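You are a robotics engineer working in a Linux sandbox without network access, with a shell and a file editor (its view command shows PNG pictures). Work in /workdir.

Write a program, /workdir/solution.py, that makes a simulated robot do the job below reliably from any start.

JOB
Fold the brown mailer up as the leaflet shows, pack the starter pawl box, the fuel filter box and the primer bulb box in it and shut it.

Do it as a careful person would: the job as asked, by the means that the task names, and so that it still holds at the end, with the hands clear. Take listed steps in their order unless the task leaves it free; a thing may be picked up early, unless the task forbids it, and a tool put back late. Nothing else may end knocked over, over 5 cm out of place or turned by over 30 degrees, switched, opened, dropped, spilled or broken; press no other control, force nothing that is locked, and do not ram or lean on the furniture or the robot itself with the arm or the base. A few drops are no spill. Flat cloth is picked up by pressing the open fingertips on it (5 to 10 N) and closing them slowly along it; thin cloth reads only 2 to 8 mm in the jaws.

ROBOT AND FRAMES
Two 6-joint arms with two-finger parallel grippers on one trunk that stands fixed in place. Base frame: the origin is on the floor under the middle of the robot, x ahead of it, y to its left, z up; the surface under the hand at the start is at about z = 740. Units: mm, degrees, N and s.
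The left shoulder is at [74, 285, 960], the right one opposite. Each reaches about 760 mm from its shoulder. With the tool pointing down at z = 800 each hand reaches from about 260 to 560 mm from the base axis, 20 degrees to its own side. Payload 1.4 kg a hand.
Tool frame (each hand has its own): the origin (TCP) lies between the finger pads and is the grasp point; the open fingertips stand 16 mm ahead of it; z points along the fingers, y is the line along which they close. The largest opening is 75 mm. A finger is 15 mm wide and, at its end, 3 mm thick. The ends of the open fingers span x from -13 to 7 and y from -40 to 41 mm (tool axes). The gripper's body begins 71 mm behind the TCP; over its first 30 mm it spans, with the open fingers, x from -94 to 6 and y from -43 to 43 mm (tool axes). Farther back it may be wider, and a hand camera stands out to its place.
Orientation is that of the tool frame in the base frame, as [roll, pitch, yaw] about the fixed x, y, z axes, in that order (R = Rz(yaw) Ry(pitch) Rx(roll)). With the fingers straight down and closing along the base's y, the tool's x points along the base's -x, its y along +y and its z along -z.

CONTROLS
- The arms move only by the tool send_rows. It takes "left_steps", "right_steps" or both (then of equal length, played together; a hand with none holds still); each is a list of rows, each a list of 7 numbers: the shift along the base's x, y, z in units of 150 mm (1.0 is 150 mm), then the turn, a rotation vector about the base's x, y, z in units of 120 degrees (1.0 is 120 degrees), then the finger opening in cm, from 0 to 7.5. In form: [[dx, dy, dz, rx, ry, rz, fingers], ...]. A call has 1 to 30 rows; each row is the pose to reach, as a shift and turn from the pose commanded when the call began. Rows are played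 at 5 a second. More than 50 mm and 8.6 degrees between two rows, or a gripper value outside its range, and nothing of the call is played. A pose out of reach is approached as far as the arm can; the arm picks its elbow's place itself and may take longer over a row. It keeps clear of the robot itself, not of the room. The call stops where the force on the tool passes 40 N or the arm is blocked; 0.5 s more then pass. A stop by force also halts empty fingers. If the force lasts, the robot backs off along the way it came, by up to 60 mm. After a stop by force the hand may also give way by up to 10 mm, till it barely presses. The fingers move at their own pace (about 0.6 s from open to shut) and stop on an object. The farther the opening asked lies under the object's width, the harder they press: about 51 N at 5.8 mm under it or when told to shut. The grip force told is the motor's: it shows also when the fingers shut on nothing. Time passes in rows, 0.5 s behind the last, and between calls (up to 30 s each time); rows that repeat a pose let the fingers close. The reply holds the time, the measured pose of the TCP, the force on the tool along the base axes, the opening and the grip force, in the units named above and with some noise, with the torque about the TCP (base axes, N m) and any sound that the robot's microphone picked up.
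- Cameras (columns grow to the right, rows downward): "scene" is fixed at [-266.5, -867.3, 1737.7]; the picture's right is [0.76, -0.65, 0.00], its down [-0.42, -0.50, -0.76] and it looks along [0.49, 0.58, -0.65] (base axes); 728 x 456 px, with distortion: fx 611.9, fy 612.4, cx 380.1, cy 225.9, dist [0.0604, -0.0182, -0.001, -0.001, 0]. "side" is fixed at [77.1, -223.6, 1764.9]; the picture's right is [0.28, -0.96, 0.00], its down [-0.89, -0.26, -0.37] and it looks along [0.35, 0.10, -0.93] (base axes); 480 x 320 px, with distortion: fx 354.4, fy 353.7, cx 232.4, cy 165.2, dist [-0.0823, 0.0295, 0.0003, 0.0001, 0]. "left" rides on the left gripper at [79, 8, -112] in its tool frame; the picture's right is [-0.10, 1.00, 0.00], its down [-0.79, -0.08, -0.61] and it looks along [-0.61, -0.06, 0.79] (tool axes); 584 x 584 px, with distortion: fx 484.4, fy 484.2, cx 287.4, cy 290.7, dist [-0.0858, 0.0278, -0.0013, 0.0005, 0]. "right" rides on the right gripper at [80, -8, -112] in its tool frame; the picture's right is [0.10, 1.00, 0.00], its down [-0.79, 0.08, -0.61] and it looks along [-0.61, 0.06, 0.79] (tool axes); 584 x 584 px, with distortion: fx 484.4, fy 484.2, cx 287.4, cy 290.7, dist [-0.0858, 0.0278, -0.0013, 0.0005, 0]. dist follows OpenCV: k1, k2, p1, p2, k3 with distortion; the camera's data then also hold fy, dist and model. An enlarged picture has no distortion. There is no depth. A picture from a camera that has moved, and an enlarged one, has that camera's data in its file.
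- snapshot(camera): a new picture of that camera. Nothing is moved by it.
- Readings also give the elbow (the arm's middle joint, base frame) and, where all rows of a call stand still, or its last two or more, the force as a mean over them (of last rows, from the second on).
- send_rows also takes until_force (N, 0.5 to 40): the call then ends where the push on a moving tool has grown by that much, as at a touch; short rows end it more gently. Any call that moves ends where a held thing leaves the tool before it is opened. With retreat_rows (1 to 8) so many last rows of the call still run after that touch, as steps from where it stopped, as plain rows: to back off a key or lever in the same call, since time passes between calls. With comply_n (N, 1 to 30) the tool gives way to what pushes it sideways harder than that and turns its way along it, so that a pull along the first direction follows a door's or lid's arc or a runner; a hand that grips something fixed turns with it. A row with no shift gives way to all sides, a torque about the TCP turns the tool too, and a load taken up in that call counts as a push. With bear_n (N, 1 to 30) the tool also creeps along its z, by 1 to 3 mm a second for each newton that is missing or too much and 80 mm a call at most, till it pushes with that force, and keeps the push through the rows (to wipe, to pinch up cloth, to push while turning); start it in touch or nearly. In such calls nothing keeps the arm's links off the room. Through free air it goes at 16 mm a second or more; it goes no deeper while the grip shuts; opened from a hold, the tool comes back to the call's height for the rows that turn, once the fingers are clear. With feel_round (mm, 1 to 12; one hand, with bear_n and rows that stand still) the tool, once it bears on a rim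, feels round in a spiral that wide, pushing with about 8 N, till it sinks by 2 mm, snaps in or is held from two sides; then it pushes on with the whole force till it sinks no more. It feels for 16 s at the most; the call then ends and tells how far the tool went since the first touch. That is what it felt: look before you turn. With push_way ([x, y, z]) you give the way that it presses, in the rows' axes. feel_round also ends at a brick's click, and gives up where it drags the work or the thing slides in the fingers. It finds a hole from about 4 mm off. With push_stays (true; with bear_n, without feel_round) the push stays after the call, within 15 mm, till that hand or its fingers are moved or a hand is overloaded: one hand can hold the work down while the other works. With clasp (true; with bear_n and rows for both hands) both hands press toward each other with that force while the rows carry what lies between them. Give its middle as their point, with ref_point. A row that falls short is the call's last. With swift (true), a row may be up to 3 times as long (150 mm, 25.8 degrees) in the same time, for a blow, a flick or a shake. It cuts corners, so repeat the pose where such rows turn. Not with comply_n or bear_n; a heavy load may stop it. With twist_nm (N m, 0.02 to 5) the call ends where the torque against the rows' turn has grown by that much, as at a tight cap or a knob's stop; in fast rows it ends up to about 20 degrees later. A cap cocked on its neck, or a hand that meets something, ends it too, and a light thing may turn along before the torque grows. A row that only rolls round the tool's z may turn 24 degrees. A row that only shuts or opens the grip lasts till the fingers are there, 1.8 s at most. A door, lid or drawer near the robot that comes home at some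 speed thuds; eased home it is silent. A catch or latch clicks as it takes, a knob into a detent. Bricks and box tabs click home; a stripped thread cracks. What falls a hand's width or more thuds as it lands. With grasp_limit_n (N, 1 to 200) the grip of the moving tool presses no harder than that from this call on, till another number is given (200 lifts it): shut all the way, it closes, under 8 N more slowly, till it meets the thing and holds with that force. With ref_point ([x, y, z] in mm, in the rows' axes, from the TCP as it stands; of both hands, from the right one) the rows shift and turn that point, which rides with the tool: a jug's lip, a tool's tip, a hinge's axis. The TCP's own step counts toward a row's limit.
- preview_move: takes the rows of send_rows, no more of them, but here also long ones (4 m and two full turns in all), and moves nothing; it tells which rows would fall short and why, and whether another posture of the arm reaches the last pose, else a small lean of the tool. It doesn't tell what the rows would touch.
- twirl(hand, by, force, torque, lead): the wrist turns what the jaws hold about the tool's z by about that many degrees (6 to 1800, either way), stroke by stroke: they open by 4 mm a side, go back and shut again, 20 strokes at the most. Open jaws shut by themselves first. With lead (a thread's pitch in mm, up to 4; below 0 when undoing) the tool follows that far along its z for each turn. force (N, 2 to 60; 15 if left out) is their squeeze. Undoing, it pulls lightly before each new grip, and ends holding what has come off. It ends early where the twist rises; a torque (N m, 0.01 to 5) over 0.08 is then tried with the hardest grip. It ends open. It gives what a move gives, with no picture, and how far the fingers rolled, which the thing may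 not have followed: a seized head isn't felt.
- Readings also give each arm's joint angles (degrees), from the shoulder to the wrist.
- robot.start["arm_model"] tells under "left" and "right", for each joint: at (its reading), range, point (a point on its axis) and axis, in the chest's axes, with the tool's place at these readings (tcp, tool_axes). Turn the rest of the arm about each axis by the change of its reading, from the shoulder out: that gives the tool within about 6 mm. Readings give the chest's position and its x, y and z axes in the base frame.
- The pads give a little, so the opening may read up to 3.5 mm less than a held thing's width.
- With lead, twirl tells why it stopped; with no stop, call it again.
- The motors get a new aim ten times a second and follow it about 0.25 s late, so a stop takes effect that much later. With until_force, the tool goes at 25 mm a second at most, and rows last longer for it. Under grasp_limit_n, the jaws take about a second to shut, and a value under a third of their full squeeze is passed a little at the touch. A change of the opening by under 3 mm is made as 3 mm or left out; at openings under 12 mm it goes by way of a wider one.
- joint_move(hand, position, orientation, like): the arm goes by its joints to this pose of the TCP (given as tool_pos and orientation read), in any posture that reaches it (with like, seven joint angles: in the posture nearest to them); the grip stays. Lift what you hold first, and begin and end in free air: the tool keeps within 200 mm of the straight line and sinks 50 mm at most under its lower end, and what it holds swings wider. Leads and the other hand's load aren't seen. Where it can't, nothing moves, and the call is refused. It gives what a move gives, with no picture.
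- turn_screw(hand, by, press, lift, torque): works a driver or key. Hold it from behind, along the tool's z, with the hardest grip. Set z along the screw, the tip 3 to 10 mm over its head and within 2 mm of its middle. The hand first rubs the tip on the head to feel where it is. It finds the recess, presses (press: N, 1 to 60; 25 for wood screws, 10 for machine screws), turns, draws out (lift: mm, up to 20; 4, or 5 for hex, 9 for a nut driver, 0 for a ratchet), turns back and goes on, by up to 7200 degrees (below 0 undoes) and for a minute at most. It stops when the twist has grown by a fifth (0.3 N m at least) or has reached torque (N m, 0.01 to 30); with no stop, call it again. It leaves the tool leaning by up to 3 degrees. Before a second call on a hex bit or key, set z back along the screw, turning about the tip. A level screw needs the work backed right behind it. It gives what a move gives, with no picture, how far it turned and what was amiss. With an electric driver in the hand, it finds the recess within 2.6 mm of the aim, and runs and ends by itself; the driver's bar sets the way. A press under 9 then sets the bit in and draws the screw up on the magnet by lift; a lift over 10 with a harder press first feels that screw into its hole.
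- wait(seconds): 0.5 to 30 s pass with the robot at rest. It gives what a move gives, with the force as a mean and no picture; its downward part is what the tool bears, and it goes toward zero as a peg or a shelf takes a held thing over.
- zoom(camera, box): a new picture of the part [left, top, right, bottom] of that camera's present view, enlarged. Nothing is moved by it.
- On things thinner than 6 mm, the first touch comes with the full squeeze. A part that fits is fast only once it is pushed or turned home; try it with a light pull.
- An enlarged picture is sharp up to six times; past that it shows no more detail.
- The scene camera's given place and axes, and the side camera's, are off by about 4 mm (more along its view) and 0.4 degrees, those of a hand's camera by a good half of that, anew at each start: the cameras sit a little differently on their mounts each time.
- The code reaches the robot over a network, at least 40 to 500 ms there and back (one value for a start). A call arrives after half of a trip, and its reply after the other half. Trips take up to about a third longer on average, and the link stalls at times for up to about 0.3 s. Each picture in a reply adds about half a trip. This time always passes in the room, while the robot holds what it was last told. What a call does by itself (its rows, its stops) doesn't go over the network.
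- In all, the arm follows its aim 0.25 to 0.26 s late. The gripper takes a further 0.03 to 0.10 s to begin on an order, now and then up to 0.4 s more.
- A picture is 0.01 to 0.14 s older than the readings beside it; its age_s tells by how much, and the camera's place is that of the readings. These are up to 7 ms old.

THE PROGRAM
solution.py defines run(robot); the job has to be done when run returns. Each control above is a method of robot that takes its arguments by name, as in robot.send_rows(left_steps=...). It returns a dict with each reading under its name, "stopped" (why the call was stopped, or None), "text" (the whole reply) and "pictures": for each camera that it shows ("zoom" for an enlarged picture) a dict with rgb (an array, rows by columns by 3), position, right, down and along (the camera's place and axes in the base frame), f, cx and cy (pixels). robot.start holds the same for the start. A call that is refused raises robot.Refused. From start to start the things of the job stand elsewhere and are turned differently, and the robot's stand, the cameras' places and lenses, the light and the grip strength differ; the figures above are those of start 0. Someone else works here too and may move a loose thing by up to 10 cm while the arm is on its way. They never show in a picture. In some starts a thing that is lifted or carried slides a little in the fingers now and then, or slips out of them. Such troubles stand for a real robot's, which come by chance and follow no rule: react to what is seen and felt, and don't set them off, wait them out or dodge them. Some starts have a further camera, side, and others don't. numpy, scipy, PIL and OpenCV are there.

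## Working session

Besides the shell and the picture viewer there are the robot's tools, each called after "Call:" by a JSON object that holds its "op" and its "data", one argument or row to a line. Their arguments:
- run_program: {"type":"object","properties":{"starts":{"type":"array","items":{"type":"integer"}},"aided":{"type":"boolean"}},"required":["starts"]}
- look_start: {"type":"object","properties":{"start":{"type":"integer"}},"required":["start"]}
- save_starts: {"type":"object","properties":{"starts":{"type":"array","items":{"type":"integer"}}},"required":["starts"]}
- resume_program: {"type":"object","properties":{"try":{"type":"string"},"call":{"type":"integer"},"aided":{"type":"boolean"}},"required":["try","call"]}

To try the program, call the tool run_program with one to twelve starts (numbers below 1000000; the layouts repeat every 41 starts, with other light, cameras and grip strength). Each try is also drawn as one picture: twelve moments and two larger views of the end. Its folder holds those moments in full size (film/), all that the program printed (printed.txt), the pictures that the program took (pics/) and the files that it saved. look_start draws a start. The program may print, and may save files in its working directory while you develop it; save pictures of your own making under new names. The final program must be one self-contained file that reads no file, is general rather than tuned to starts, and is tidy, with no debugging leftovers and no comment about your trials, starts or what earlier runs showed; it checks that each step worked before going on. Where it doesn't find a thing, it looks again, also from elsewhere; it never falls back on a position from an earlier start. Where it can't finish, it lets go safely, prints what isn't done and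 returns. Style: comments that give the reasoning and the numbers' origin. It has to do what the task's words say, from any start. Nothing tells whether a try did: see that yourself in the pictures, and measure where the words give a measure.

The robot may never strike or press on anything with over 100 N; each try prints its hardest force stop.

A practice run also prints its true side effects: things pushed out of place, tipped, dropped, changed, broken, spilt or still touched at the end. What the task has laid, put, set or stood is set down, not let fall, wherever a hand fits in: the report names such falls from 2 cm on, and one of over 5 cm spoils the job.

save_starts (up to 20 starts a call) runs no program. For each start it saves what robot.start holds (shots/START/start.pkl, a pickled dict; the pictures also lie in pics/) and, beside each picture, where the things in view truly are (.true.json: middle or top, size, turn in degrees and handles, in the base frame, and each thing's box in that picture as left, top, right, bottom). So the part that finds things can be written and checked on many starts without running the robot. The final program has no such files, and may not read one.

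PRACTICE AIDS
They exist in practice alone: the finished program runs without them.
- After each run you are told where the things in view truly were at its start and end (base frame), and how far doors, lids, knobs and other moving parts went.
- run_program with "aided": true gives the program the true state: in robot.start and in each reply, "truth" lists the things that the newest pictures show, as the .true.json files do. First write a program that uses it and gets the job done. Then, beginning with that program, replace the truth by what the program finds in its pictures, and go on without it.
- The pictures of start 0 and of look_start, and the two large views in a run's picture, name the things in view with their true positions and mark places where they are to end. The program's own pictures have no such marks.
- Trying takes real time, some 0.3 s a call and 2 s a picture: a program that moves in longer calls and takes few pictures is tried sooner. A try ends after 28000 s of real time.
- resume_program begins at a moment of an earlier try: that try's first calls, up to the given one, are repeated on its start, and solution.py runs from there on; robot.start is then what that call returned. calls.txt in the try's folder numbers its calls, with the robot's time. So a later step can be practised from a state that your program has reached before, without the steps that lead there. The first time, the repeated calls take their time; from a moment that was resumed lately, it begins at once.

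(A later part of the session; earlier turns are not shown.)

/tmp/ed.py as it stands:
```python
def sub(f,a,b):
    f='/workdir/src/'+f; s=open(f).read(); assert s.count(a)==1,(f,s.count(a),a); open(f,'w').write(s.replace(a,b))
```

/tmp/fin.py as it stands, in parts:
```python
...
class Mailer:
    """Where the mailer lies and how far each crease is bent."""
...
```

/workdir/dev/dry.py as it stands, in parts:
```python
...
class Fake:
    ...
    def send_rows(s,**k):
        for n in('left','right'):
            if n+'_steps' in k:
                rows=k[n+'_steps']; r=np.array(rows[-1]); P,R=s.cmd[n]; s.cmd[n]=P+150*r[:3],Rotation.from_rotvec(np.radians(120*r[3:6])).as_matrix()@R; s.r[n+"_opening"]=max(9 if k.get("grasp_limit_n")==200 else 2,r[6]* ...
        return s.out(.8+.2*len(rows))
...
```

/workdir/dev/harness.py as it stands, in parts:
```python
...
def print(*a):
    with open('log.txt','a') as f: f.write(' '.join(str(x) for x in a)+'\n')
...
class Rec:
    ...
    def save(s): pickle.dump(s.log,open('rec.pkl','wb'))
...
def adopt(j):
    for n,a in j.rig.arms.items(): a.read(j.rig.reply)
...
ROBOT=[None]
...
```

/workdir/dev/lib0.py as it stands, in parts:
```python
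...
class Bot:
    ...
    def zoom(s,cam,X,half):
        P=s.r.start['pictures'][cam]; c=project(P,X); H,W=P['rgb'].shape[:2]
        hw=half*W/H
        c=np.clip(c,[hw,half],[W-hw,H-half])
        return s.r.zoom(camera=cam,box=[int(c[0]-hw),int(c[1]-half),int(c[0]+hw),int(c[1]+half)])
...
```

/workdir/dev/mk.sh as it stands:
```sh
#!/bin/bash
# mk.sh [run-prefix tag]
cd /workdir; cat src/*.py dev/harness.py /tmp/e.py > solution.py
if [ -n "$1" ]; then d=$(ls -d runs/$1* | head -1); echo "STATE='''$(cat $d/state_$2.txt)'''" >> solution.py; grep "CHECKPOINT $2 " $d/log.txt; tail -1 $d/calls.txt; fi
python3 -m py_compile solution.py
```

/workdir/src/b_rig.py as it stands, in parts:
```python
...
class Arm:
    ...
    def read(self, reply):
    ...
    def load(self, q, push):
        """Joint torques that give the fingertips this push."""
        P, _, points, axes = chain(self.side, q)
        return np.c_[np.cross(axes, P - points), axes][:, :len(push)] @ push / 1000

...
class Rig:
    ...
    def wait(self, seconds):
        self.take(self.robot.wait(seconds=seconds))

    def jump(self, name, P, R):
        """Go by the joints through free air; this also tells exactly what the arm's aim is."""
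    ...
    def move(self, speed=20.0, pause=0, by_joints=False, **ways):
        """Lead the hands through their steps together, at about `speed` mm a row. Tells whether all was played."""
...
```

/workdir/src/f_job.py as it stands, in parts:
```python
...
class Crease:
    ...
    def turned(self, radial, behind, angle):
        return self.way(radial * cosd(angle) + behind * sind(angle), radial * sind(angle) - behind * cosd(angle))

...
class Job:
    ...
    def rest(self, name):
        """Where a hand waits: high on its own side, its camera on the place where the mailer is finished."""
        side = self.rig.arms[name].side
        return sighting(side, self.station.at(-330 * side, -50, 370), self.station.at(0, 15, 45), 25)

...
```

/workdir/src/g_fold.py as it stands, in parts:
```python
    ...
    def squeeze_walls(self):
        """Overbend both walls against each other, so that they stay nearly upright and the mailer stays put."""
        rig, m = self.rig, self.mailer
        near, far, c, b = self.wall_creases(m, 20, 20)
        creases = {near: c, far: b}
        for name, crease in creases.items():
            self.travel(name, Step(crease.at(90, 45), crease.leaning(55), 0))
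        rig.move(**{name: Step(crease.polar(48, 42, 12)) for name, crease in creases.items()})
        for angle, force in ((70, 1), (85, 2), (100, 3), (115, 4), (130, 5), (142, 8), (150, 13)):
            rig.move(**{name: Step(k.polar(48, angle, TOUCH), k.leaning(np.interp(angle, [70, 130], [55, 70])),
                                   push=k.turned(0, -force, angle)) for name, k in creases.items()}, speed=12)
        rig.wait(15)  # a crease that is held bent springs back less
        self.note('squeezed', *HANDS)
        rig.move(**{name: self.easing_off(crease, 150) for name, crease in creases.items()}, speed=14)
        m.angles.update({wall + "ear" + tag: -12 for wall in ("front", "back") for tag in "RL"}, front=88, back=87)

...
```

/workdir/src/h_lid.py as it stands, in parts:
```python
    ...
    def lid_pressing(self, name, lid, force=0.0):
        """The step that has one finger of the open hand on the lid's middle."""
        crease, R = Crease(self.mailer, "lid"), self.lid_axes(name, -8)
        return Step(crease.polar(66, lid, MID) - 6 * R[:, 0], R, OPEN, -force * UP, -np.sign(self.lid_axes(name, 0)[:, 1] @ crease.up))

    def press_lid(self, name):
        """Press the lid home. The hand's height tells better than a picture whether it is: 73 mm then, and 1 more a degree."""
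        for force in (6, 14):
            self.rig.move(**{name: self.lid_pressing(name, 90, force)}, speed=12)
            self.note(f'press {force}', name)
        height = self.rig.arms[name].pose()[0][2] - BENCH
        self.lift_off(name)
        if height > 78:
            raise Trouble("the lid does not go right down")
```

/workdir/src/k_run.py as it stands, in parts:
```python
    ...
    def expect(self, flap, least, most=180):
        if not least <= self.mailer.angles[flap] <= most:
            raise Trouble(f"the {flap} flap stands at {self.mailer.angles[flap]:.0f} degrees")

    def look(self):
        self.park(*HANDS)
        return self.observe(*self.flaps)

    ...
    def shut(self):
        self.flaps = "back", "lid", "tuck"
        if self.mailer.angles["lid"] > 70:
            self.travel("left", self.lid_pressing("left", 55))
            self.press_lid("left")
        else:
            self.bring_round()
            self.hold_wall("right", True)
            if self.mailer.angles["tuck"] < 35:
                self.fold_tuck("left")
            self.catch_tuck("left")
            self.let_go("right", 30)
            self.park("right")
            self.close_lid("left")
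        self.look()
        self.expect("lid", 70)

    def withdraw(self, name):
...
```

Call:
{"op": "resume_program", "data": {
  "try": "105_start146",
  "call": 559,
  "aided": true
}}

```text
start 146: the program ran to its end; ended at 1061 s after 17 calls; force stops 0; side effects: none; picture: runs/111_start146/film.png
truly, at the start (base frame, mm): brown mailer middle [265.0, -30.0, 741.0], turned -107.0 degrees; starter pawl box middle [499.0, 111.0, 751.0], turned -22.0 degrees; brown mailer inside top [269.0, -31.0, 743.0], turned -107.0 degrees; fuel filter box middle [424.0, 215.0, 752.0], turned 99.0 degrees; primer bulb box middle [368.0, -361.0, 750.0], turned 7.0 degrees; brown mailer right back ear middle [313.0, -170.0, 741.0], turned to 0.0 degrees (shut 90.0, open 0.0); brown mailer right lid wing middle [400.0, -186.0, 741.0], turned to 0.0 degrees (shut 90.0, open 0.0); brown mailer right outer wall middle [227.0, -154.0, 741.0], turned to -0.0 degrees (shut 90.0, open 0.0); brown mailer back wall middle [349.0, -56.0, 741.0], turned to -0.0 degrees (shut 90.0, open 0.0); brown mailer lid middle [432.0, -81.0, 741.0], turned to -0.0 degrees (shut 90.0, open 0.0); brown mailer right wall top middle [217.0, -188.0, 741.0], turned to 0.0 degrees (shut 90.0, open 0.0); brown mailer right inner wall middle [207.0, -220.0, 741.0], turned to 0.0 degrees (shut 90.0, open 0.0); brown mailer left wall top middle [313.0, 128.0, 741.0], turned to 0.0 degrees (shut 90.0, open 0.0); brown mailer left inner wall middle [323.0, 161.0, 741.0], turned to 0.0 degrees (shut 90.0, open 0.0); brown mailer left outer wall middle [303.0, 95.0, 741.0], turned to -0.0 degrees (shut 90.0, open 0.0); brown mailer tuck flap middle [511.0, -105.0, 741.0], turned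 to -0.0 degrees (shut 90.0, open 0.0)
truly, at the end (base frame, mm): brown mailer middle [368.0, 3.0, 741.0], turned -90.0 degrees; brown mailer lid middle [368.0, 3.0, 802.0], turned to 91.4 degrees (shut 90.0, open 0.0); brown mailer front wall middle [311.0, 4.0, 773.0], turned to 89.4 degrees (shut 90.0, open 0.0); brown mailer tuck flap middle [314.0, 4.0, 772.0], turned to 88.2 degrees (shut 90.0, open 0.0); brown mailer left wall top middle [368.0, 98.0, 805.0], turned to 89.3 degrees (shut 90.0, open 0.0); brown mailer left lid wing middle [369.0, 90.0, 779.0], turned to 89.3 degrees (shut 90.0, open 0.0); brown mailer left inner wall middle [368.0, 95.0, 774.0], turned to 90.1 degrees (shut 90.0, open 0.0); brown mailer left outer wall middle [368.0, 102.0, 773.0], turned to 89.6 degrees (shut 90.0, open 0.0); brown mailer back wall middle [424.0, 3.0, 773.0], turned to 91.0 degrees (shut 90.0, open 0.0); brown mailer right wall top middle [367.0, -92.0, 804.0], turned to 93.5 degrees (shut 90.0, open 0.0); brown mailer right lid wing middle [368.0, -84.0, 779.0], turned to 89.0 degrees (shut 90.0, open 0.0); brown mailer right front ear middle [335.0, -92.0, 772.0], turned to 89.5 degrees (shut 90.0, open 0.0); brown mailer right inner wall middle [367.0, -88.0, 773.0], turned to 85.8 degrees (shut 90.0, open 0.0); brown mailer right outer wall middle [367.0, -95.0, 773.0], turned to 89.6 degrees (shut 90.0, open 0.0); leaflet middle [697.0, -183.0, 873.0], turned -81.0 degrees
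truly, parts that move: brown mailer right back ear turns from 90 (shut) to 0 (open) degrees: 0 at the start, -24.8 to 151.6 on the way, 89.5 at the end; brown mailer right lid wing turns from 90 (shut) to 0 (open) degrees: 0 at the start, 0 to 164.7 on the way, 89 at the end; brown mailer right outer wall turns from 90 (shut) to 0 (open) degrees: -0 at the start, -0 to 90.4 on the way, 89.6 at the end; brown mailer back wall turns from 90 (shut) to 0 (open) degrees: -0 at the start, -0.1 to 146.7 on the way, 91 at the end; brown mailer lid turns from 90 (shut) to 0 (open) degrees: -0 at the start, -16.5 to 91.5 on the way, 91.4 at the end; brown mailer right wall top turns from 90 (shut) to 0 (open) degrees: 0 at the start, 0 to 97.6 on the way, 93.5 at the end; brown mailer right inner wall turns from 90 (shut) to 0 (open) degrees: 0 at the start, 0 to 109.7 on the way, 85.8 at the end; brown mailer left wall top turns from 90 (shut) to 0 (open) degrees: 0 at the start, -0.1 to 99.5 on the way, 89.3 at the end
```

```bash
cd /workdir; cat runs/111_start146/log.txt | cut -c1-200; sed -n 555,563p runs/105_start146/calls.txt | tr '\n' ';'; echo; sed -n 555,563p runs/106_start146/calls.txt | tr '\n' ';'; python3 -c "
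from PIL import Image, ImageDraw
import glob
W=Image.new('RGB',(1800,800))
fs=sorted(glob.glob('runs/111_start146/pics/*.png'))[-7:]
print(fs)
for r,ff in enumerate((fs[:4],fs[4:])):
    x=0
    for f in ff:
        im=Image.open(f).convert('RGB'); im=im.resize((im.width*360//im.height,360)); W.paste(im,(x,400*r)); x+=im.width
W.save('/tmp/v.png')
"
```

```text
start [344.1, -15.7, 831.3] [-3.0, -0.6, 13.7] 74.5 M[374.0, -15.0, 741.0] lid=91.5 tuck flap=88.1 front wall=89.4 left lid wing=89.3 back wall=91.0 right lid wing=89.0 
snap [344.1, -15.7, 831.3] [-3.0, -0.6, 13.7] 74.5 M[374.0, -15.0, 741.0] lid=91.5 tuck flap=88.1 front wall=89.4 left lid wing=89.3 back wall=90.9 right lid wing=89.0 
0 [343.2, -15.2, 831.6] [-3.2, -0.9, 12.1] 74.8 M[374.0, -15.0, 741.0] lid=91.5 tuck flap=88.1 front wall=89.4 left lid wing=89.3 back wall=90.9 right lid wing=89.0 
1 [343.1, -15.0, 832.1] [-2.6, -1.8, 9.6] 74.8 M[374.0, -15.0, 741.0] lid=91.5 tuck flap=88.1 front wall=89.4 left lid wing=89.3 back wall=90.9 right lid wing=89.0 
2 [343.4, -13.4, 832.6] [-2.0, -2.4, 5.8] 75.0 M[374.0, -15.0, 741.0] lid=91.5 tuck flap=88.1 front wall=89.4 left lid wing=89.3 back wall=90.9 right lid wing=89.0 
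3 [342.9, -9.7, 832.8] [-0.9, -2.8, 3.7] 75.0 M[374.0, -12.0, 741.0] lid=91.5 tuck flap=88.1 front wall=89.4 left lid wing=89.3 back wall=90.9 right lid wing=89.0 
4 [342.0, -3.5, 833.5] [-0.2, -2.0, 6.1] 75.0 M[373.0, -6.0, 741.0] lid=91.4 tuck flap=88.1 front wall=89.4 left lid wing=89.3 back wall=91.0 right lid wing=89.0 
5 [339.6, 1.8, 833.9] [-0.2, -2.8, 3.7] 75.0 M[371.0, -2.0, 741.0] lid=91.4 tuck flap=88.2 front wall=89.4 left lid wing=89.3 back wall=91.0 right lid wing=89.0 
6 [335.8, 7.7, 834.4] [-0.7, -1.5, 1.7] 75.0 M[368.0, 3.0, 741.0] lid=91.4 tuck flap=88.2 front wall=89.4 left lid wing=89.3 back wall=91.0 right lid wing=89.0 
7 [320.7, 26.8, 839.0] [1.7, -1.2, -2.0] 75.0 M[368.0, 3.0, 741.0] lid=91.4 front wall=89.4 tuck flap=88.2 left lid wing=89.3 back wall=91.0 
8 [323.5, 24.6, 862.5] [0.7, -0.1, -1.4] 75.0 M[368.0, 3.0, 741.0] lid=91.4 front wall=89.4 tuck flap=88.2 left lid wing=89.3 back wall=91.0 
wait [323.6, 24.6, 863.1] [-0.7, -0.4, -0.8] 75.0 M[368.0, 3.0, 741.0] lid=91.4 front wall=89.4 tuck flap=88.2 left lid wing=89.3 back wall=91.0 right lid wing=89.0 
555 1037.5 s send_rows;556 1039.1 s send_rows;557 1040.4 s send_rows;558 1041.5 s send_rows;559 1042.7 s send_rows;560 1044.8 s send_rows;561 1047.2 s send_rows;562 1047.5 s snapshot;563 1047.8 s snapshot;
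555 1047.0 s send_rows;556 1048.5 s send_rows;557 1049.6 s send_rows;558 1050.9 s send_rows;559 1052.1 s send_rows;560 1054.2 s send_rows;561 1056.6 s send_rows;562 1056.8 s snapshot;563 1057.2 s snapshot;['runs/111_start146/pics/615_left.png', 'runs/111_start146/pics/616_right.png', 'runs/111_start146/pics/617_side.png', 'runs/111_start146/pics/618_zoom.png', 'runs/111_start146/pics/628_left.png', 'runs/111_start146/pics/629_right.png', 'runs/111_start146/pics/630_zoom.png']
```

View /tmp/v.png

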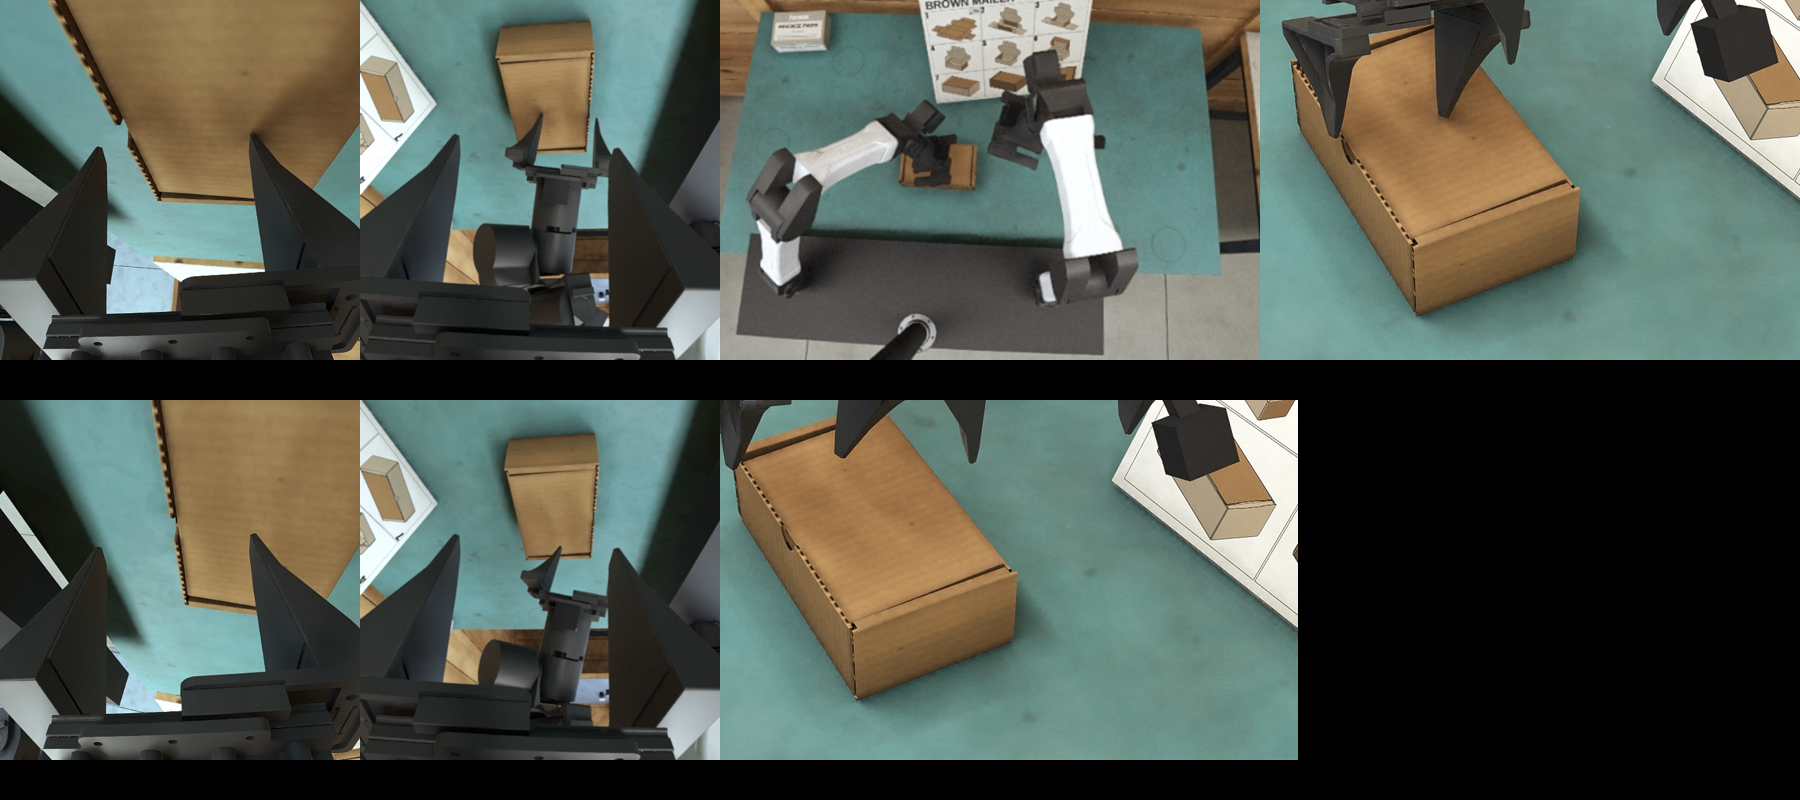

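```bash
cd /workdir; cat > solution.py <<'E'
import numpy as np
def show(tag,r):
    T={t['name'][13:]:t for t in r.get('truth',[])}
    open('log.txt','a').write(f"{tag} t{r['clock']} {r['left_tool_pos']} {r['left_ft_force']} {r['left_opening']} M{T.get('',{}).get('centre')} "+' '.join(f"{k}={t['now']}" for k,t in T.items() if t.get('now') is not None and any(w in k for w in('lid','tuck','front wall','back wall')))+' '+' '.join(l for l in r['text'].split('\n') if 'heard' in l)+'\n')
def run(robot):
    show('start',robot.start)
    robot.zoom(camera='scene',box=[300,130,530,275])
    for k in range(4):
        show('wait',robot.wait(seconds=2))
E
```

```text
(no output)
```

Call:
{"op": "resume_program", "data": {
  "try": "105_start146",
  "call": 560,
  "aided": true
}}

```text
start 146: the program ran to its end; ended at 1056 s after 5 calls; force stops 0; side effects: none; picture: runs/112_start146/film.png
truly, at the start (base frame, mm): brown mailer middle [265.0, -30.0, 741.0], turned -107.0 degrees; starter pawl box middle [499.0, 111.0, 751.0], turned -22.0 degrees; brown mailer inside top [269.0, -31.0, 743.0], turned -107.0 degrees; fuel filter box middle [424.0, 215.0, 752.0], turned 99.0 degrees; primer bulb box middle [368.0, -361.0, 750.0], turned 7.0 degrees; brown mailer right back ear middle [313.0, -170.0, 741.0], turned to 0.0 degrees (shut 90.0, open 0.0); brown mailer right lid wing middle [400.0, -186.0, 741.0], turned to 0.0 degrees (shut 90.0, open 0.0); brown mailer right outer wall middle [227.0, -154.0, 741.0], turned to -0.0 degrees (shut 90.0, open 0.0); brown mailer back wall middle [349.0, -56.0, 741.0], turned to -0.0 degrees (shut 90.0, open 0.0); brown mailer lid middle [432.0, -81.0, 741.0], turned to -0.0 degrees (shut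 90.0, open 0.0); brown mailer right wall top middle [217.0, -188.0, 741.0], turned to 0.0 degrees (shut 90.0, open 0.0); brown mailer right inner wall middle [207.0, -220.0, 741.0], turned to 0.0 degrees (shut 90.0, open 0.0); brown mailer left wall top middle [313.0, 128.0, 741.0], turned to 0.0 degrees (shut 90.0, open 0.0); brown mailer left inner wall middle [323.0, 161.0, 741.0], turned to 0.0 degrees (shut 90.0, open 0.0); brown mailer left outer wall middle [303.0, 95.0, 741.0], turned to -0.0 degrees (shut 90.0, open 0.0); brown mailer tuck flap middle [511.0, -105.0, 741.0], turned to -0.0 degrees (shut 90.0, open 0.0)
truly, at the end (base frame, mm): brown mailer middle [374.0, -15.0, 741.0], turned -91.0 degrees; brown mailer lid middle [375.0, -15.0, 813.0], turned to 80.7 degrees (shut 90.0, open 0.0); brown mailer tuck flap middle [321.0, -14.0, 792.0], turned to 97.6 degrees (shut 90.0, open 0.0); brown mailer left wall top middle [376.0, 80.0, 805.0], turned to 89.3 degrees (shut 90.0, open 0.0); brown mailer front wall middle [317.0, -14.0, 773.0], turned to 89.4 degrees (shut 90.0, open 0.0); brown mailer left lid wing middle [373.0, 72.0, 790.0], turned to 89.3 degrees (shut 90.0, open 0.0); brown mailer right wall top middle [373.0, -110.0, 804.0], turned to 93.5 degrees (shut 90.0, open 0.0); brown mailer right lid wing middle [370.0, -103.0, 790.0], turned to 88.8 degrees (shut 90.0, open 0.0); brown mailer back wall middle [430.0, -16.0, 773.0], turned to 90.9 degrees (shut 90.0, open 0.0); brown mailer left inner wall middle [376.0, 76.0, 774.0], turned to 90.0 degrees (shut 90.0, open 0.0); brown mailer left front ear middle [344.0, 80.0, 772.0], turned to 89.5 degrees (shut 90.0, open 0.0); brown mailer left outer wall middle [376.0, 83.0, 773.0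], turned to 89.6 degrees (shut 90.0, open 0.0); brown mailer right inner wall middle [373.0, -107.0, 773.0], turned to 85.8 degrees (shut 90.0, open 0.0); brown mailer right front ear middle [341.0, -110.0, 772.0], turned to 89.5 degrees (shut 90.0, open 0.0); brown mailer right outer wall middle [373.0, -114.0, 773.0], turned to 89.6 degrees (shut 90.0, open 0.0); leaflet middle [697.0, -183.0, 873.0], turned -81.0 degrees
truly, parts that move: brown mailer right back ear turns from 90 (shut) to 0 (open) degrees: 0 at the start, 0 to 0 on the way, 0 at the end; brown mailer right lid wing turns from 90 (shut) to 0 (open) degrees: 0 at the start, 0 to 89 on the way, 88.8 at the end; brown mailer right outer wall turns from 90 (shut) to 0 (open) degrees: -0 at the start, -0 to 89.6 on the way, 89.6 at the end; brown mailer back wall turns from 90 (shut) to 0 (open) degrees: -0 at the start, -0 to 91 on the way, 90.9 at the end; brown mailer lid turns from 90 (shut) to 0 (open) degrees: -0 at the start, -0 to 91.5 on the way, 80.7 at the end; brown mailer right wall top turns from 90 (shut) to 0 (open) degrees: 0 at the start, 0 to 93.5 on the way, 93.5 at the end; brown mailer right inner wall turns from 90 (shut) to 0 (open) degrees: 0 at the start, 0 to 85.8 on the way, 85.8 at the end; brown mailer left wall top turns from 90 (shut) to 0 (open) degrees: 0 at the start, 0 to 89.3 on the way, 89.3 at the end
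```

```bash
cd /workdir; cat runs/112_start146/log.txt | cut -c1-200; python3 - <<'E'
import pickle,glob
for d in sorted(glob.glob('/workdir/runs/*/rec.pkl'))[-140:]:
    try: L=pickle.load(open(d,'rb'))
    except Exception: continue
    out=[]
    for n,k,r in L[-8:]:
        T={t['name'][13:]:t for t in r.get('truth',[])}
        if 'lid' in T and n=='send_rows' : out.append((T['lid']['now'],T.get('tuck flap',{}).get('now'),[l[:40] for l in r['text'].split('\n') if 'heard' in l]))
    if out and max(o[0] for o in out)>85: print(d.split('/')[-2],' '.join(f"{a}/{b}{c or ''}" for a,b,c in out))
E
```

```text
start t1044.8 [346.7, -14.1, 934.5] [-2.4, 2.0, -2.6] 75.0 M[697.0, -183.0, 873.0] lid=80.7 tuck flap=97.6 front wall=89.4 right lid wing=88.8 back wall=90.9 
wait t1047.8 [346.7, -14.4, 934.9] [0.2, 0.5, -1.7] 75.0 M[697.0, -183.0, 873.0] lid=80.7 tuck flap=97.6 front wall=89.4 left lid wing=89.3 right lid wing=88.8 back wall=90.9 
wait t1050.5 [346.7, -14.8, 935.3] [-0.5, 0.0, -1.4] 75.0 M[697.0, -183.0, 873.0] lid=80.7 tuck flap=97.6 front wall=89.4 left lid wing=89.3 right lid wing=88.8 back wall=90.9 
wait t1053.3 [346.8, -14.9, 935.6] [-0.3, 0.2, -0.9] 75.0 M[697.0, -183.0, 873.0] lid=80.7 tuck flap=97.6 front wall=89.4 left lid wing=89.3 right lid wing=88.8 back wall=90.9 
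wait t1056.0 [347.2, -14.8, 936.0] [0.4, 0.5, -1.7] 75.0 M[697.0, -183.0, 873.0] lid=80.7 tuck flap=97.6 front wall=89.4 left lid wing=89.3 right lid wing=88.8 back wall=90.9 
073_start2 85.7/-50.4 88.7/-53.5 88.8/-52.7 54.3/-18.2
074_start2 91.5/103.2 91.5/103.2 91.5/103.2 60.4/105.2
080_start2 91.4/88.1
086_start41 91.3/88.3 91.4/88.1 91.4/88.2
087_start45 80.4/98.1 81.9/97.0 91.4/88.2 91.4/88.1 91.5/88.1
087_start52 91.4/88.2 91.4/88.2 91.4/88.1
088_start42 91.4/88.2 91.5/88.1 91.5/88.1
088_start44 91.5/88.1 91.5/88.1 91.5/88.1
088_start48 81.0/97.7 81.8/97.0 91.4/88.2 91.4/88.2 91.4/88.2
088_start49 91.3/88.3 91.3/88.3 91.4/88.2
088_start50 82.3/96.6 83.2/95.9 91.5/88.1 91.5/88.1 91.5/88.1
088_start51 81.2/97.5 82.0/96.9 91.4/88.2 91.4/88.1 91.5/88.1
088_start53 91.5/88.1 91.5/88.1 91.5/88.1
089_start43 79.2/99.0 80.1/98.3 91.3/88.3 91.4/88.2 91.4/88.2
089_start46 91.3/88.3 91.3/88.3 91.4/88.2
089_start47 77.6/100.1 79.8/98.7 91.2/88.4 91.2/88.4 91.2/88.4
089_start54 79.9/98.5 81.0/97.7 91.3/88.2 91.4/88.2 91.5/88.1
089_start55 91.3/88.3 91.3/88.3 91.3/88.3
089_start57 80.6/98.0 81.7/97.2 91.4/88.2 91.4/88.2 91.4/88.1
089_start58 79.8/98.7 81.5/97.3 91.4/88.2 91.5/88.1 81.2/97.2
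090_start48 91.3/88.2 91.4/88.2 91.4/88.2
090_start52 78.6/99.4 79.6/98.7 91.3/88.3 91.3/88.3 91.3/88.3
090_start54 76.1/100.8 77.6/99.9 91.3/88.3 91.3/88.3 91.3/88.3
090_start56 81.1/97.6 81.6/97.2 91.4/88.2 91.5/88.1 91.5/88.1
090_start59 77.3/100.2 79.0/99.1 91.3/88.3 91.4/88.2 91.4/88.2
090_start60 76.5/100.7 77.7/99.9 91.2/88.4 91.2/88.3 91.2/88.3
091_start82 91.4/88.2 91.5/88.1 91.5/88.1
091_start83 82.9/96.2 83.6/95.5 91.5/88.1 91.5/88.1 91.5/88.1
091_start84 80.2/98.3 80.9/97.8 91.2/88.3 91.3/88.3 91.3/88.3
091_start85 82.4/96.6 82.7/96.3 91.3/88.3 91.5/88.1 91.5/88.1
091_start86 81.8/97.1 82.4/96.5 91.5/88.1 91.5/88.1 91.5/88.1
091_start87 79.0/99.2 79.8/98.6 91.2/88.4 91.2/88.4 91.2/88.3
091_start88 81.1/97.6 81.5/97.3 91.3/88.3 91.3/88.3 91.3/88.3
091_start89 79.1/99.2 80.3/98.3 91.3/88.3 91.3/88.3 91.4/88.2
091_start90 78.0/99.7 80.2/98.3 91.5/88.1 91.5/88.1 89.6/90.0
091_start91 91.4/88.2 91.5/88.1 91.5/88.1
095_start61 79.9/98.6 80.5/98.1 91.5/88.1 91.5/88.1 91.5/88.1
095_start63 91.4/88.2 91.5/88.1 91.5/88.1
095_start67 91.2/88.4 91.3/88.3 91.3/88.3
095_start69 91.3/88.3 91.5/88.1 91.5/88.1
095_start92 79.1/99.0 80.4/98.0 91.4/88.2 91.5/88.1 91.4/88.1
095_start93 77.2/100.2 78.6/99.3 91.2/88.4 91.3/88.3 91.3/88.3
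095_start94 91.4/88.2 91.5/88.1 91.5/88.1
097_start62 82.3/96.7 83.2/95.9 91.3/88.3 91.4/88.2 91.4/88.2
097_start64 91.4/88.2 91.4/88.1 91.5/88.1
097_start65 80.2/98.4 81.3/97.5 91.4/88.1 91.5/88.1 91.5/88.1
097_start66 80.2/98.4 80.9/97.8 91.3/88.2 91.4/88.2 91.4/88.2
097_start68 76.4/100.9 77.6/100.1 91.2/88.4 91.2/88.4 91.2/88.4
097_start70 91.4/88.2 91.4/88.1 91.5/88.1
097_start95 78.3/99.4 79.9/98.3 91.2/88.4 91.3/88.2 91.4/88.2
097_start96 77.6/100.0 79.6/98.7 91.2/88.4 91.2/88.4 91.2/88.4
097_start97 81.5/97.3 82.4/96.5 91.4/88.2 91.5/88.1 91.5/88.1
097_start98 91.3/88.3 91.3/88.2 91.4/88.2
099_start30 75.7/101.3 78.3/99.7 91.3/88.3 91.4/88.2 91.4/88.2
099_start40 91.3/88.3 91.3/88.3 91.3/88.2
106_start146 81.3/97.5 81.6/97.2 91.3/88.3 91.3/88.3 91.3/88.3
106_start150 91.3/88.3 91.3/88.3 91.1/88.5
```

```bash
cd /workdir; python3 - <<'E'
import pickle,numpy as np
L=pickle.load(open('runs/106_start146/rec.pkl','rb'))
rows=L[560][1]['left_steps']
print(np.round(np.array(rows)*[150,150,150,120,120,120,1],1))
src='''
import numpy as np
def show(tag,r):
    T={t['name'][13:]:t for t in r.get('truth',[]) if 'mailer' in t['name']}
    open('log.txt','a').write(f"{tag} t{r['clock']} {r['left_tool_pos']} {r['left_ft_force']} {r['left_opening']} M{T.get('',{}).get('centre')} "+' '.join(f"{k}={t['now']}" for k,t in T.items() if t.get('now') is not None and any(w in k for w in('lid','tuck','front wall','back wall')))+' '+' '.join(l for l in r['text'].split('\\n') if 'heard' in l)+'\\n')
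ROWS=np.array(%r)
def run(robot):
    show('start',robot.start)
    show('unload',robot.send_rows(left_steps=ROWS[:2].tolist()))
    last=ROWS[1]
    for r in ROWS[2:5]:
        d=r-last; d[6]=7.5; last=r
        show('up',robot.send_rows(left_steps=[d.tolist()]))
''' % (rows,)
open('solution.py','w').write(src)
for d in ('089_start58','091_start90','091_start82'):
    L=pickle.load(open(f'runs/{d}/rec.pkl','rb'))
    for n,k,r in L[-7:-2]:
        T={t['name'][13:]:t for t in r.get('truth',[])}
        print(d,r.get('left_tool_pos'),r.get('left_orientation'),r.get('left_ft_force'),T.get('lid',{}).get('now'),T.get('lid',{}).get('centre'))
E
```

```text
[[ 12.6 -20.6  22.5  -5.6  -2.4  -0.2   7.5]
 [ 23.9 -40.   47.6 -11.1  -4.9  -0.7   7.5]
 [ 25.  -40.5  71.3 -11.1  -4.9  -0.7   7.5]
 [ 24.9 -40.   91.4 -11.1  -4.9  -0.7   7.5]
 [ 24.8 -39.5 111.4 -11.1  -4.9  -0.7   7.5]
 [ 24.7 -39.  131.5 -11.1  -4.9  -0.7   7.5]
 [ 24.5 -38.5 151.5 -11.1  -4.9  -0.7   7.5]]
089_start58 [352.0, 6.2, 832.6] [-171.5, 28.5, 93.9] [-3.2, 1.5, 3.6] 81.5 [381.0, -1.0, 811.0]
089_start58 [353.9, 6.4, 825.5] [-170.0, 27.9, 94.2] [-4.2, 1.9, 5.5] 91.4 [381.0, -1.0, 802.0]
089_start58 [354.3, 8.0, 823.8] [-170.2, 27.5, 93.6] [-5.1, -0.6, 15.2] 91.5 [381.0, -1.0, 802.0]
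089_start58 [355.7, 9.5, 925.0] [-168.5, 28.6, 95.1] [-0.9, -0.6, -1.7] 81.2 [381.0, -1.0, 812.0]
089_start58 [360.8, 220.5, 1030.1] [-178.0, 21.5, 101.7] [-0.1, -0.8, -1.3] None None
091_start90 [350.5, 4.9, 832.8] [-170.0, 26.2, 95.1] [-2.9, 1.0, 2.6] 80.2 [377.0, -7.0, 813.0]
091_start90 [352.0, 4.5, 824.4] [-168.9, 26.0, 95.6] [-2.6, -0.1, 5.5] 91.5 [377.0, -7.0, 802.0]
091_start90 [352.0, 5.7, 823.4] [-169.1, 25.8, 95.2] [-2.1, 0.4, 15.1] 91.5 [377.0, -7.0, 802.0]
091_start90 [352.6, 8.3, 924.5] [-167.9, 26.0, 96.4] [-0.8, -0.6, -2.1] 89.6 [377.0, -7.0, 804.0]
091_start90 [357.1, 221.5, 1033.3] [-177.1, 19.1, 103.1] [0.1, -1.1, -0.4] None None
091_start82 [339.8, 9.3, 822.1] [-169.6, 25.0, 94.7] [-4.9, 2.0, 15.8] 91.5 [370.0, -2.0, 802.0]
091_start82 [338.2, 9.5, 920.8] [-168.2, 25.5, 95.4] [-1.3, 1.2, -2.6] 91.5 [370.0, -2.0, 802.0]
091_start82 [350.3, 218.5, 1026.6] [-176.9, 19.1, 102.6] [-0.5, -0.7, -1.4] None None
091_start82 [353.0, 217.1, 1034.2] [-177.9, 19.6, 102.2] [-2.1, 0.1, -2.0] None None
091_start82 [353.1, 217.1, 1034.3] [-177.9, 19.6, 102.2] [-2.1, 0.7, -1.0] None None
```

Call:
{"op": "resume_program", "data": {
  "try": "105_start146",
  "call": 559,
  "aided": true
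}}

```text
start 146: the program ran to its end; ended at 1047 s after 4 calls; force stops 0; side effects: none; picture: runs/113_start146/film.png
truly, at the start (base frame, mm): brown mailer middle [265.0, -30.0, 741.0], turned -107.0 degrees; starter pawl box middle [499.0, 111.0, 751.0], turned -22.0 degrees; brown mailer inside top [269.0, -31.0, 743.0], turned -107.0 degrees; fuel filter box middle [424.0, 215.0, 752.0], turned 99.0 degrees; primer bulb box middle [368.0, -361.0, 750.0], turned 7.0 degrees; brown mailer right back ear middle [313.0, -170.0, 741.0], turned to 0.0 degrees (shut 90.0, open 0.0); brown mailer right lid wing middle [400.0, -186.0, 741.0], turned to 0.0 degrees (shut 90.0, open 0.0); brown mailer right outer wall middle [227.0, -154.0, 741.0], turned to -0.0 degrees (shut 90.0, open 0.0); brown mailer back wall middle [349.0, -56.0, 741.0], turned to -0.0 degrees (shut 90.0, open 0.0); brown mailer lid middle [432.0, -81.0, 741.0], turned to -0.0 degrees (shut 90.0, open 0.0); brown mailer right wall top middle [217.0, -188.0, 741.0], turned to 0.0 degrees (shut 90.0, open 0.0); brown mailer right inner wall middle [207.0, -220.0, 741.0], turned to 0.0 degrees (shut 90.0, open 0.0); brown mailer left wall top middle [313.0, 128.0, 741.0], turned to 0.0 degrees (shut 90.0, open 0.0); brown mailer left inner wall middle [323.0, 161.0, 741.0], turned to 0.0 degrees (shut 90.0, open 0.0); brown mailer left outer wall middle [303.0, 95.0, 741.0], turned to -0.0 degrees (shut 90.0, open 0.0); brown mailer tuck flap middle [511.0, -105.0, 741.0], turned to -0.0 degrees (shut 90.0, open 0.0)
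truly, at the end (base frame, mm): brown mailer middle [374.0, -15.0, 741.0], turned -91.0 degrees; brown mailer lid middle [375.0, -16.0, 812.0], turned to 80.9 degrees (shut 90.0, open 0.0); brown mailer tuck flap middle [321.0, -15.0, 792.0], turned to 97.4 degrees (shut 90.0, open 0.0); brown mailer front wall middle [317.0, -15.0, 773.0], turned to 89.4 degrees (shut 90.0, open 0.0); brown mailer left wall top middle [376.0, 80.0, 805.0], turned to 89.3 degrees (shut 90.0, open 0.0); brown mailer right wall top middle [373.0, -111.0, 804.0], turned to 93.5 degrees (shut 90.0, open 0.0); brown mailer right lid wing middle [370.0, -103.0, 789.0], turned to 88.8 degrees (shut 90.0, open 0.0); brown mailer back wall middle [430.0, -16.0, 773.0], turned to 90.9 degrees (shut 90.0, open 0.0); brown mailer left inner wall middle [376.0, 76.0, 774.0], turned to 90.0 degrees (shut 90.0, open 0.0); brown mailer left outer wall middle [376.0, 83.0, 773.0], turned to 89.6 degrees (shut 90.0, open 0.0); brown mailer right inner wall middle [373.0, -107.0, 773.0], turned to 85.8 degrees (shut 90.0, open 0.0); brown mailer right front ear middle [341.0, -110.0, 772.0], turned to 89.5 degrees (shut 90.0, open 0.0); brown mailer right outer wall middle [373.0, -114.0, 773.0], turned to 89.6 degrees (shut 90.0, open 0.0); leaflet middle [697.0, -183.0, 873.0], turned -81.0 degrees
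truly, parts that move: brown mailer right back ear turns from 90 (shut) to 0 (open) degrees: 0 at the start, 0 to 0 on the way, 0 at the end; brown mailer right lid wing turns from 90 (shut) to 0 (open) degrees: 0 at the start, 0 to 89 on the way, 88.8 at the end; brown mailer right outer wall turns from 90 (shut) to 0 (open) degrees: -0 at the start, -0 to 89.6 on the way, 89.6 at the end; brown mailer back wall turns from 90 (shut) to 0 (open) degrees: -0 at the start, -0 to 91 on the way, 90.9 at the end; brown mailer lid turns from 90 (shut) to 0 (open) degrees: -0 at the start, -0 to 91.5 on the way, 80.9 at the end; brown mailer right wall top turns from 90 (shut) to 0 (open) degrees: 0 at the start, 0 to 93.5 on the way, 93.5 at the end; brown mailer right inner wall turns from 90 (shut) to 0 (open) degrees: 0 at the start, 0 to 85.8 on the way, 85.8 at the end; brown mailer left wall top turns from 90 (shut) to 0 (open) degrees: 0 at the start, 0 to 89.3 on the way, 89.3 at the end
```

```bash
cd /workdir; cat runs/113_start146/log.txt | cut -c1-200
```

```text
start t1042.7 [344.1, -15.7, 831.3] [-3.0, -0.6, 13.7] 74.5 MNone lid=91.5 tuck flap=88.1 front wall=89.4 back wall=91.0 right lid wing=89.0 
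unload t1043.9 [345.7, -17.4, 835.8] [-3.4, 1.6, 1.9] 75.0 MNone lid=91.5 tuck flap=88.1 front wall=89.4 back wall=90.9 right lid wing=89.0 
up t1044.8 [344.9, -16.6, 847.2] [-0.7, -0.1, -1.9] 75.0 MNone lid=80.9 tuck flap=97.4 front wall=89.4 back wall=90.9 right lid wing=88.8 
up t1045.8 [347.2, -17.9, 869.4] [1.1, -0.2, -1.4] 75.0 MNone lid=80.9 tuck flap=97.4 front wall=89.4 back wall=90.9 right lid wing=88.8 
up t1046.7 [347.8, -17.2, 888.8] [-0.7, 0.1, -1.4] 75.0 MNone lid=80.9 tuck flap=97.4 front wall=89.4 right lid wing=88.8 back wall=90.9 
```

```bash
cd /workdir; python3 - <<'E'
s=open('solution.py').read()
s=s.replace("    show('unload'","    show('wait',robot.wait(seconds=3))\n    show('unload'")
s+="    show('wait',robot.wait(seconds=30))\n    show('wait',robot.wait(seconds=30))\n"
open('solution.py','w').write(s)
E
```

```text
(no output)
```

Call:
{"op": "resume_program", "data": {
  "try": "105_start146",
  "call": 559,
  "aided": true
}}

```text
start 146: the program ran to its end; ended at 1112 s after 7 calls; force stops 0; side effects: none; picture: runs/114_start146/film.png
truly, at the start (base frame, mm): brown mailer middle [265.0, -30.0, 741.0], turned -107.0 degrees; starter pawl box middle [499.0, 111.0, 751.0], turned -22.0 degrees; brown mailer inside top [269.0, -31.0, 743.0], turned -107.0 degrees; fuel filter box middle [424.0, 215.0, 752.0], turned 99.0 degrees; primer bulb box middle [368.0, -361.0, 750.0], turned 7.0 degrees; brown mailer right back ear middle [313.0, -170.0, 741.0], turned to 0.0 degrees (shut 90.0, open 0.0); brown mailer right lid wing middle [400.0, -186.0, 741.0], turned to 0.0 degrees (shut 90.0, open 0.0); brown mailer right outer wall middle [227.0, -154.0, 741.0], turned to -0.0 degrees (shut 90.0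, open 0.0); brown mailer back wall middle [349.0, -56.0, 741.0], turned to -0.0 degrees (shut 90.0, open 0.0); brown mailer lid middle [432.0, -81.0, 741.0], turned to -0.0 degrees (shut 90.0, open 0.0); brown mailer right wall top middle [217.0, -188.0, 741.0], turned to 0.0 degrees (shut 90.0, open 0.0); brown mailer right inner wall middle [207.0, -220.0, 741.0], turned to 0.0 degrees (shut 90.0, open 0.0); brown mailer left wall top middle [313.0, 128.0, 741.0], turned to 0.0 degrees (shut 90.0, open 0.0); brown mailer left inner wall middle [323.0, 161.0, 741.0], turned to 0.0 degrees (shut 90.0, open 0.0); brown mailer left outer wall middle [303.0, 95.0, 741.0], turned to -0.0 degrees (shut 90.0, open 0.0); brown mailer tuck flap middle [511.0, -105.0, 741.0], turned to -0.0 degrees (shut 90.0, open 0.0)
truly, at the end (base frame, mm): brown mailer lid middle [375.0, -16.0, 804.0], turned to 89.8 degrees (shut 90.0, open 0.0); brown mailer tuck flap middle [320.0, -15.0, 775.0], turned to 89.9 degrees (shut 90.0, open 0.0); brown mailer front wall middle [317.0, -15.0, 773.0], turned to 89.4 degrees (shut 90.0, open 0.0); brown mailer left wall top middle [376.0, 80.0, 805.0], turned to 89.3 degrees (shut 90.0, open 0.0); brown mailer right wall top middle [373.0, -111.0, 804.0], turned to 93.5 degrees (shut 90.0, open 0.0); brown mailer back wall middle [430.0, -16.0, 773.0], turned to 90.9 degrees (shut 90.0, open 0.0); brown mailer left inner wall middle [376.0, 76.0, 774.0], turned to 90.1 degrees (shut 90.0, open 0.0); brown mailer right lid wing middle [373.0, -103.0, 781.0], turned to 89.0 degrees (shut 90.0, open 0.0); brown mailer left outer wall middle [376.0, 83.0, 773.0], turned to 89.6 degrees (shut 90.0, open 0.0); brown mailer right inner wall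 middle [373.0, -107.0, 773.0], turned to 85.8 degrees (shut 90.0, open 0.0); brown mailer right front ear middle [341.0, -110.0, 772.0], turned to 89.5 degrees (shut 90.0, open 0.0); brown mailer right outer wall middle [373.0, -114.0, 773.0], turned to 89.6 degrees (shut 90.0, open 0.0); leaflet middle [697.0, -183.0, 873.0], turned -81.0 degrees
truly, parts that move: brown mailer right back ear turns from 90 (shut) to 0 (open) degrees: 0 at the start, 0 to 0 on the way, 0 at the end; brown mailer right lid wing turns from 90 (shut) to 0 (open) degrees: 0 at the start, 0 to 89 on the way, 89 at the end; brown mailer right outer wall turns from 90 (shut) to 0 (open) degrees: -0 at the start, -0 to 89.6 on the way, 89.6 at the end; brown mailer back wall turns from 90 (shut) to 0 (open) degrees: -0 at the start, -0 to 91 on the way, 90.9 at the end; brown mailer lid turns from 90 (shut) to 0 (open) degrees: -0 at the start, -0 to 91.5 on the way, 89.8 at the end; brown mailer right wall top turns from 90 (shut) to 0 (open) degrees: 0 at the start, 0 to 93.5 on the way, 93.5 at the end; brown mailer right inner wall turns from 90 (shut) to 0 (open) degrees: 0 at the start, 0 to 85.8 on the way, 85.8 at the end; brown mailer left wall top turns from 90 (shut) to 0 (open) degrees: 0 at the start, 0 to 89.3 on the way, 89.3 at the end
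```

```bash
cd /workdir; cat runs/114_start146/log.txt | cut -c1-200
```

```text
start t1042.7 [344.1, -15.7, 831.3] [-3.0, -0.6, 13.7] 74.5 MNone lid=91.5 tuck flap=88.1 front wall=89.4 back wall=91.0 right lid wing=89.0 
wait t1046.4 [343.9, -15.5, 831.2] [-3.1, -0.9, 14.1] 74.5 MNone lid=91.5 tuck flap=88.1 front wall=89.4 back wall=90.9 right lid wing=89.0 
unload t1047.5 [345.6, -17.6, 835.9] [-0.9, -0.4, -0.1] 75.0 MNone lid=91.5 tuck flap=88.1 front wall=89.4 back wall=90.9 right lid wing=89.0 
up t1048.4 [345.4, -15.0, 846.8] [-1.7, 0.6, -1.0] 75.0 MNone lid=89.8 tuck flap=89.9 front wall=89.4 back wall=90.9 right lid wing=89.0 
up t1049.3 [347.6, -16.4, 869.6] [-0.3, 0.7, -2.4] 75.0 MNone lid=89.8 tuck flap=89.9 front wall=89.4 back wall=90.9 right lid wing=89.0 
up t1050.2 [347.9, -15.7, 888.5] [-3.3, 0.5, -2.8] 75.0 MNone lid=89.8 tuck flap=89.9 front wall=89.4 back wall=90.9 right lid wing=89.0 
wait t1081.0 [350.0, -16.7, 891.6] [0.5, -0.4, -0.8] 75.0 MNone lid=89.8 tuck flap=89.9 front wall=89.4 back wall=90.9 right lid wing=89.0 
wait t1111.7 [350.7, -17.0, 893.6] [0.7, 0.5, -0.3] 75.0 MNone lid=89.8 tuck flap=89.9 front wall=89.4 back wall=90.9 right lid wing=89.0 
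```

```bash
cd /workdir; for d in $(ls -d runs/08[6-9]* runs/09* runs/10*); do [ -f $d/log.txt ] || continue; grep -A2 "^press 14" $d/log.txt | grep OBS | tail -1 | sed -E "s/.*fit ([0-9.]+).*back ([0-9]+).*lid ([0-9]+).*tuck ([0-9]+).*/${d#runs/}:\2,\3,\4/"; done | tr '\n' ' '; echo; sed -n '/^class Evidence/,/^def find_blank/p' src/d_cam.py
```

```text
086_start41:91,90,90 087_start45:91,90,90 087_start52:91,90,90 088_start42:91,90,90 088_start44:92,90,55 088_start46:92,91,90 088_start48:92,90,90 088_start49:92,90,90 088_start50:92,90,90 088_start51:91,87,88 088_start53:91,90,90 089_start43:91,87,88 089_start46:91,89,89 089_start47:92,90,90 089_start54:91,90,90 089_start55:92,90,90 089_start57:91,90,90 089_start58:91,81,94 090_start48:91,88,88 090_start52:92,89,90 090_start54:91,100,90 090_start56:91,90,90 090_start59:91,90,90 090_start60:92,86,89 091_start82:91,90,90 091_start83:91,89,89 091_start84:91,89,89 091_start85:91,84,55 091_start86:92,90,90 091_start87:91,90,90 091_start88:91,90,90 091_start89:92,90,90 091_start90:91,90,90 091_start91:91,90,90 095_start61:92,90,90 095_start63:91,90,90 095_start67:91,90,90 095_start69:91,90,90 095_start92:91,90,90 095_start93:91,90,90 095_start94:91,90,90 097_start62:92,90,90 097_start64:91,90,90 097_start65:91,90,90 097_start66:92,90,90 097_start68:91,90,90 097_start70:91,90,90 097_start95:91,90,90 097_start96:91,90,90 097_start97:91,90,90 097_start98:91,90,90 099_start30:91,90,90 099_start40:91,88,88 106_start146:91,87,88 106_start150:91,90,90 
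```

```bash
cd /workdir; cat /tmp/ed.py; python3 - <<'E'
exec(open('/tmp/ed.py').read())
sub('h_lid.py','''        """Press the lid home. The hand's height tells better than a picture whether it is: 73 mm then, and 1 more a degree."""
        for force in (6, 14):
            self.rig.move(**{name: self.lid_pressing(name, 90, force)}, speed=12)
            self.note(f'press {force}', name)
''','''        """Press the lid home. The hand's height tells whether it is: 73 mm then, and 1 more a degree.

        Only the flaps' friction keeps the lid down, so it is held there till its crease has eased.
        """
        for force in (6, 14):
            self.rig.move(**{name: self.lid_pressing(name, 90, force)}, speed=12)
            self.note(f'press {force}', name)
        self.rig.wait(25)
''')
sub('k_run.py','''        self.expect("lid", 70)
''','''        self.expect("lid", 85)
''')
sub('g_fold.py','''                                   push=k.turned(0, -force, angle)) for name, k in creases.items()}, speed=12)
        rig.wait(15)''','''                                   push=k.turned(0, -force, angle)) for name, k in creases.items()}, speed=12)
            self.note(f'squeeze {angle}', *HANDS)
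        rig.wait(15)''')
E
cat > /tmp/e.py <<'E'
def experiment(robot,j,g,m):
    ROBOT[0]=robot; adopt(j)
    for n,a in g.arms.items():
        a.opening=75; r=j.rest(n); g.jump(n,r.P+5*UP,r.R)
    j.mailer=Mailer(371,-28,11,dict(front=55,back=56)); j.flaps=("front","back","lid"); j.look()
    j.squeeze_walls(); j.look()
E
dev/mk.sh 106_start150 s0
```

```text
def sub(f,a,b):
    f='/workdir/src/'+f; s=open(f).read(); assert s.count(a)==1,(f,s.count(a),a); open(f,'w').write(s.replace(a,b))
CHECKPOINT s0 clock 100.3 calls 53
546 979.3 s snapshot
```

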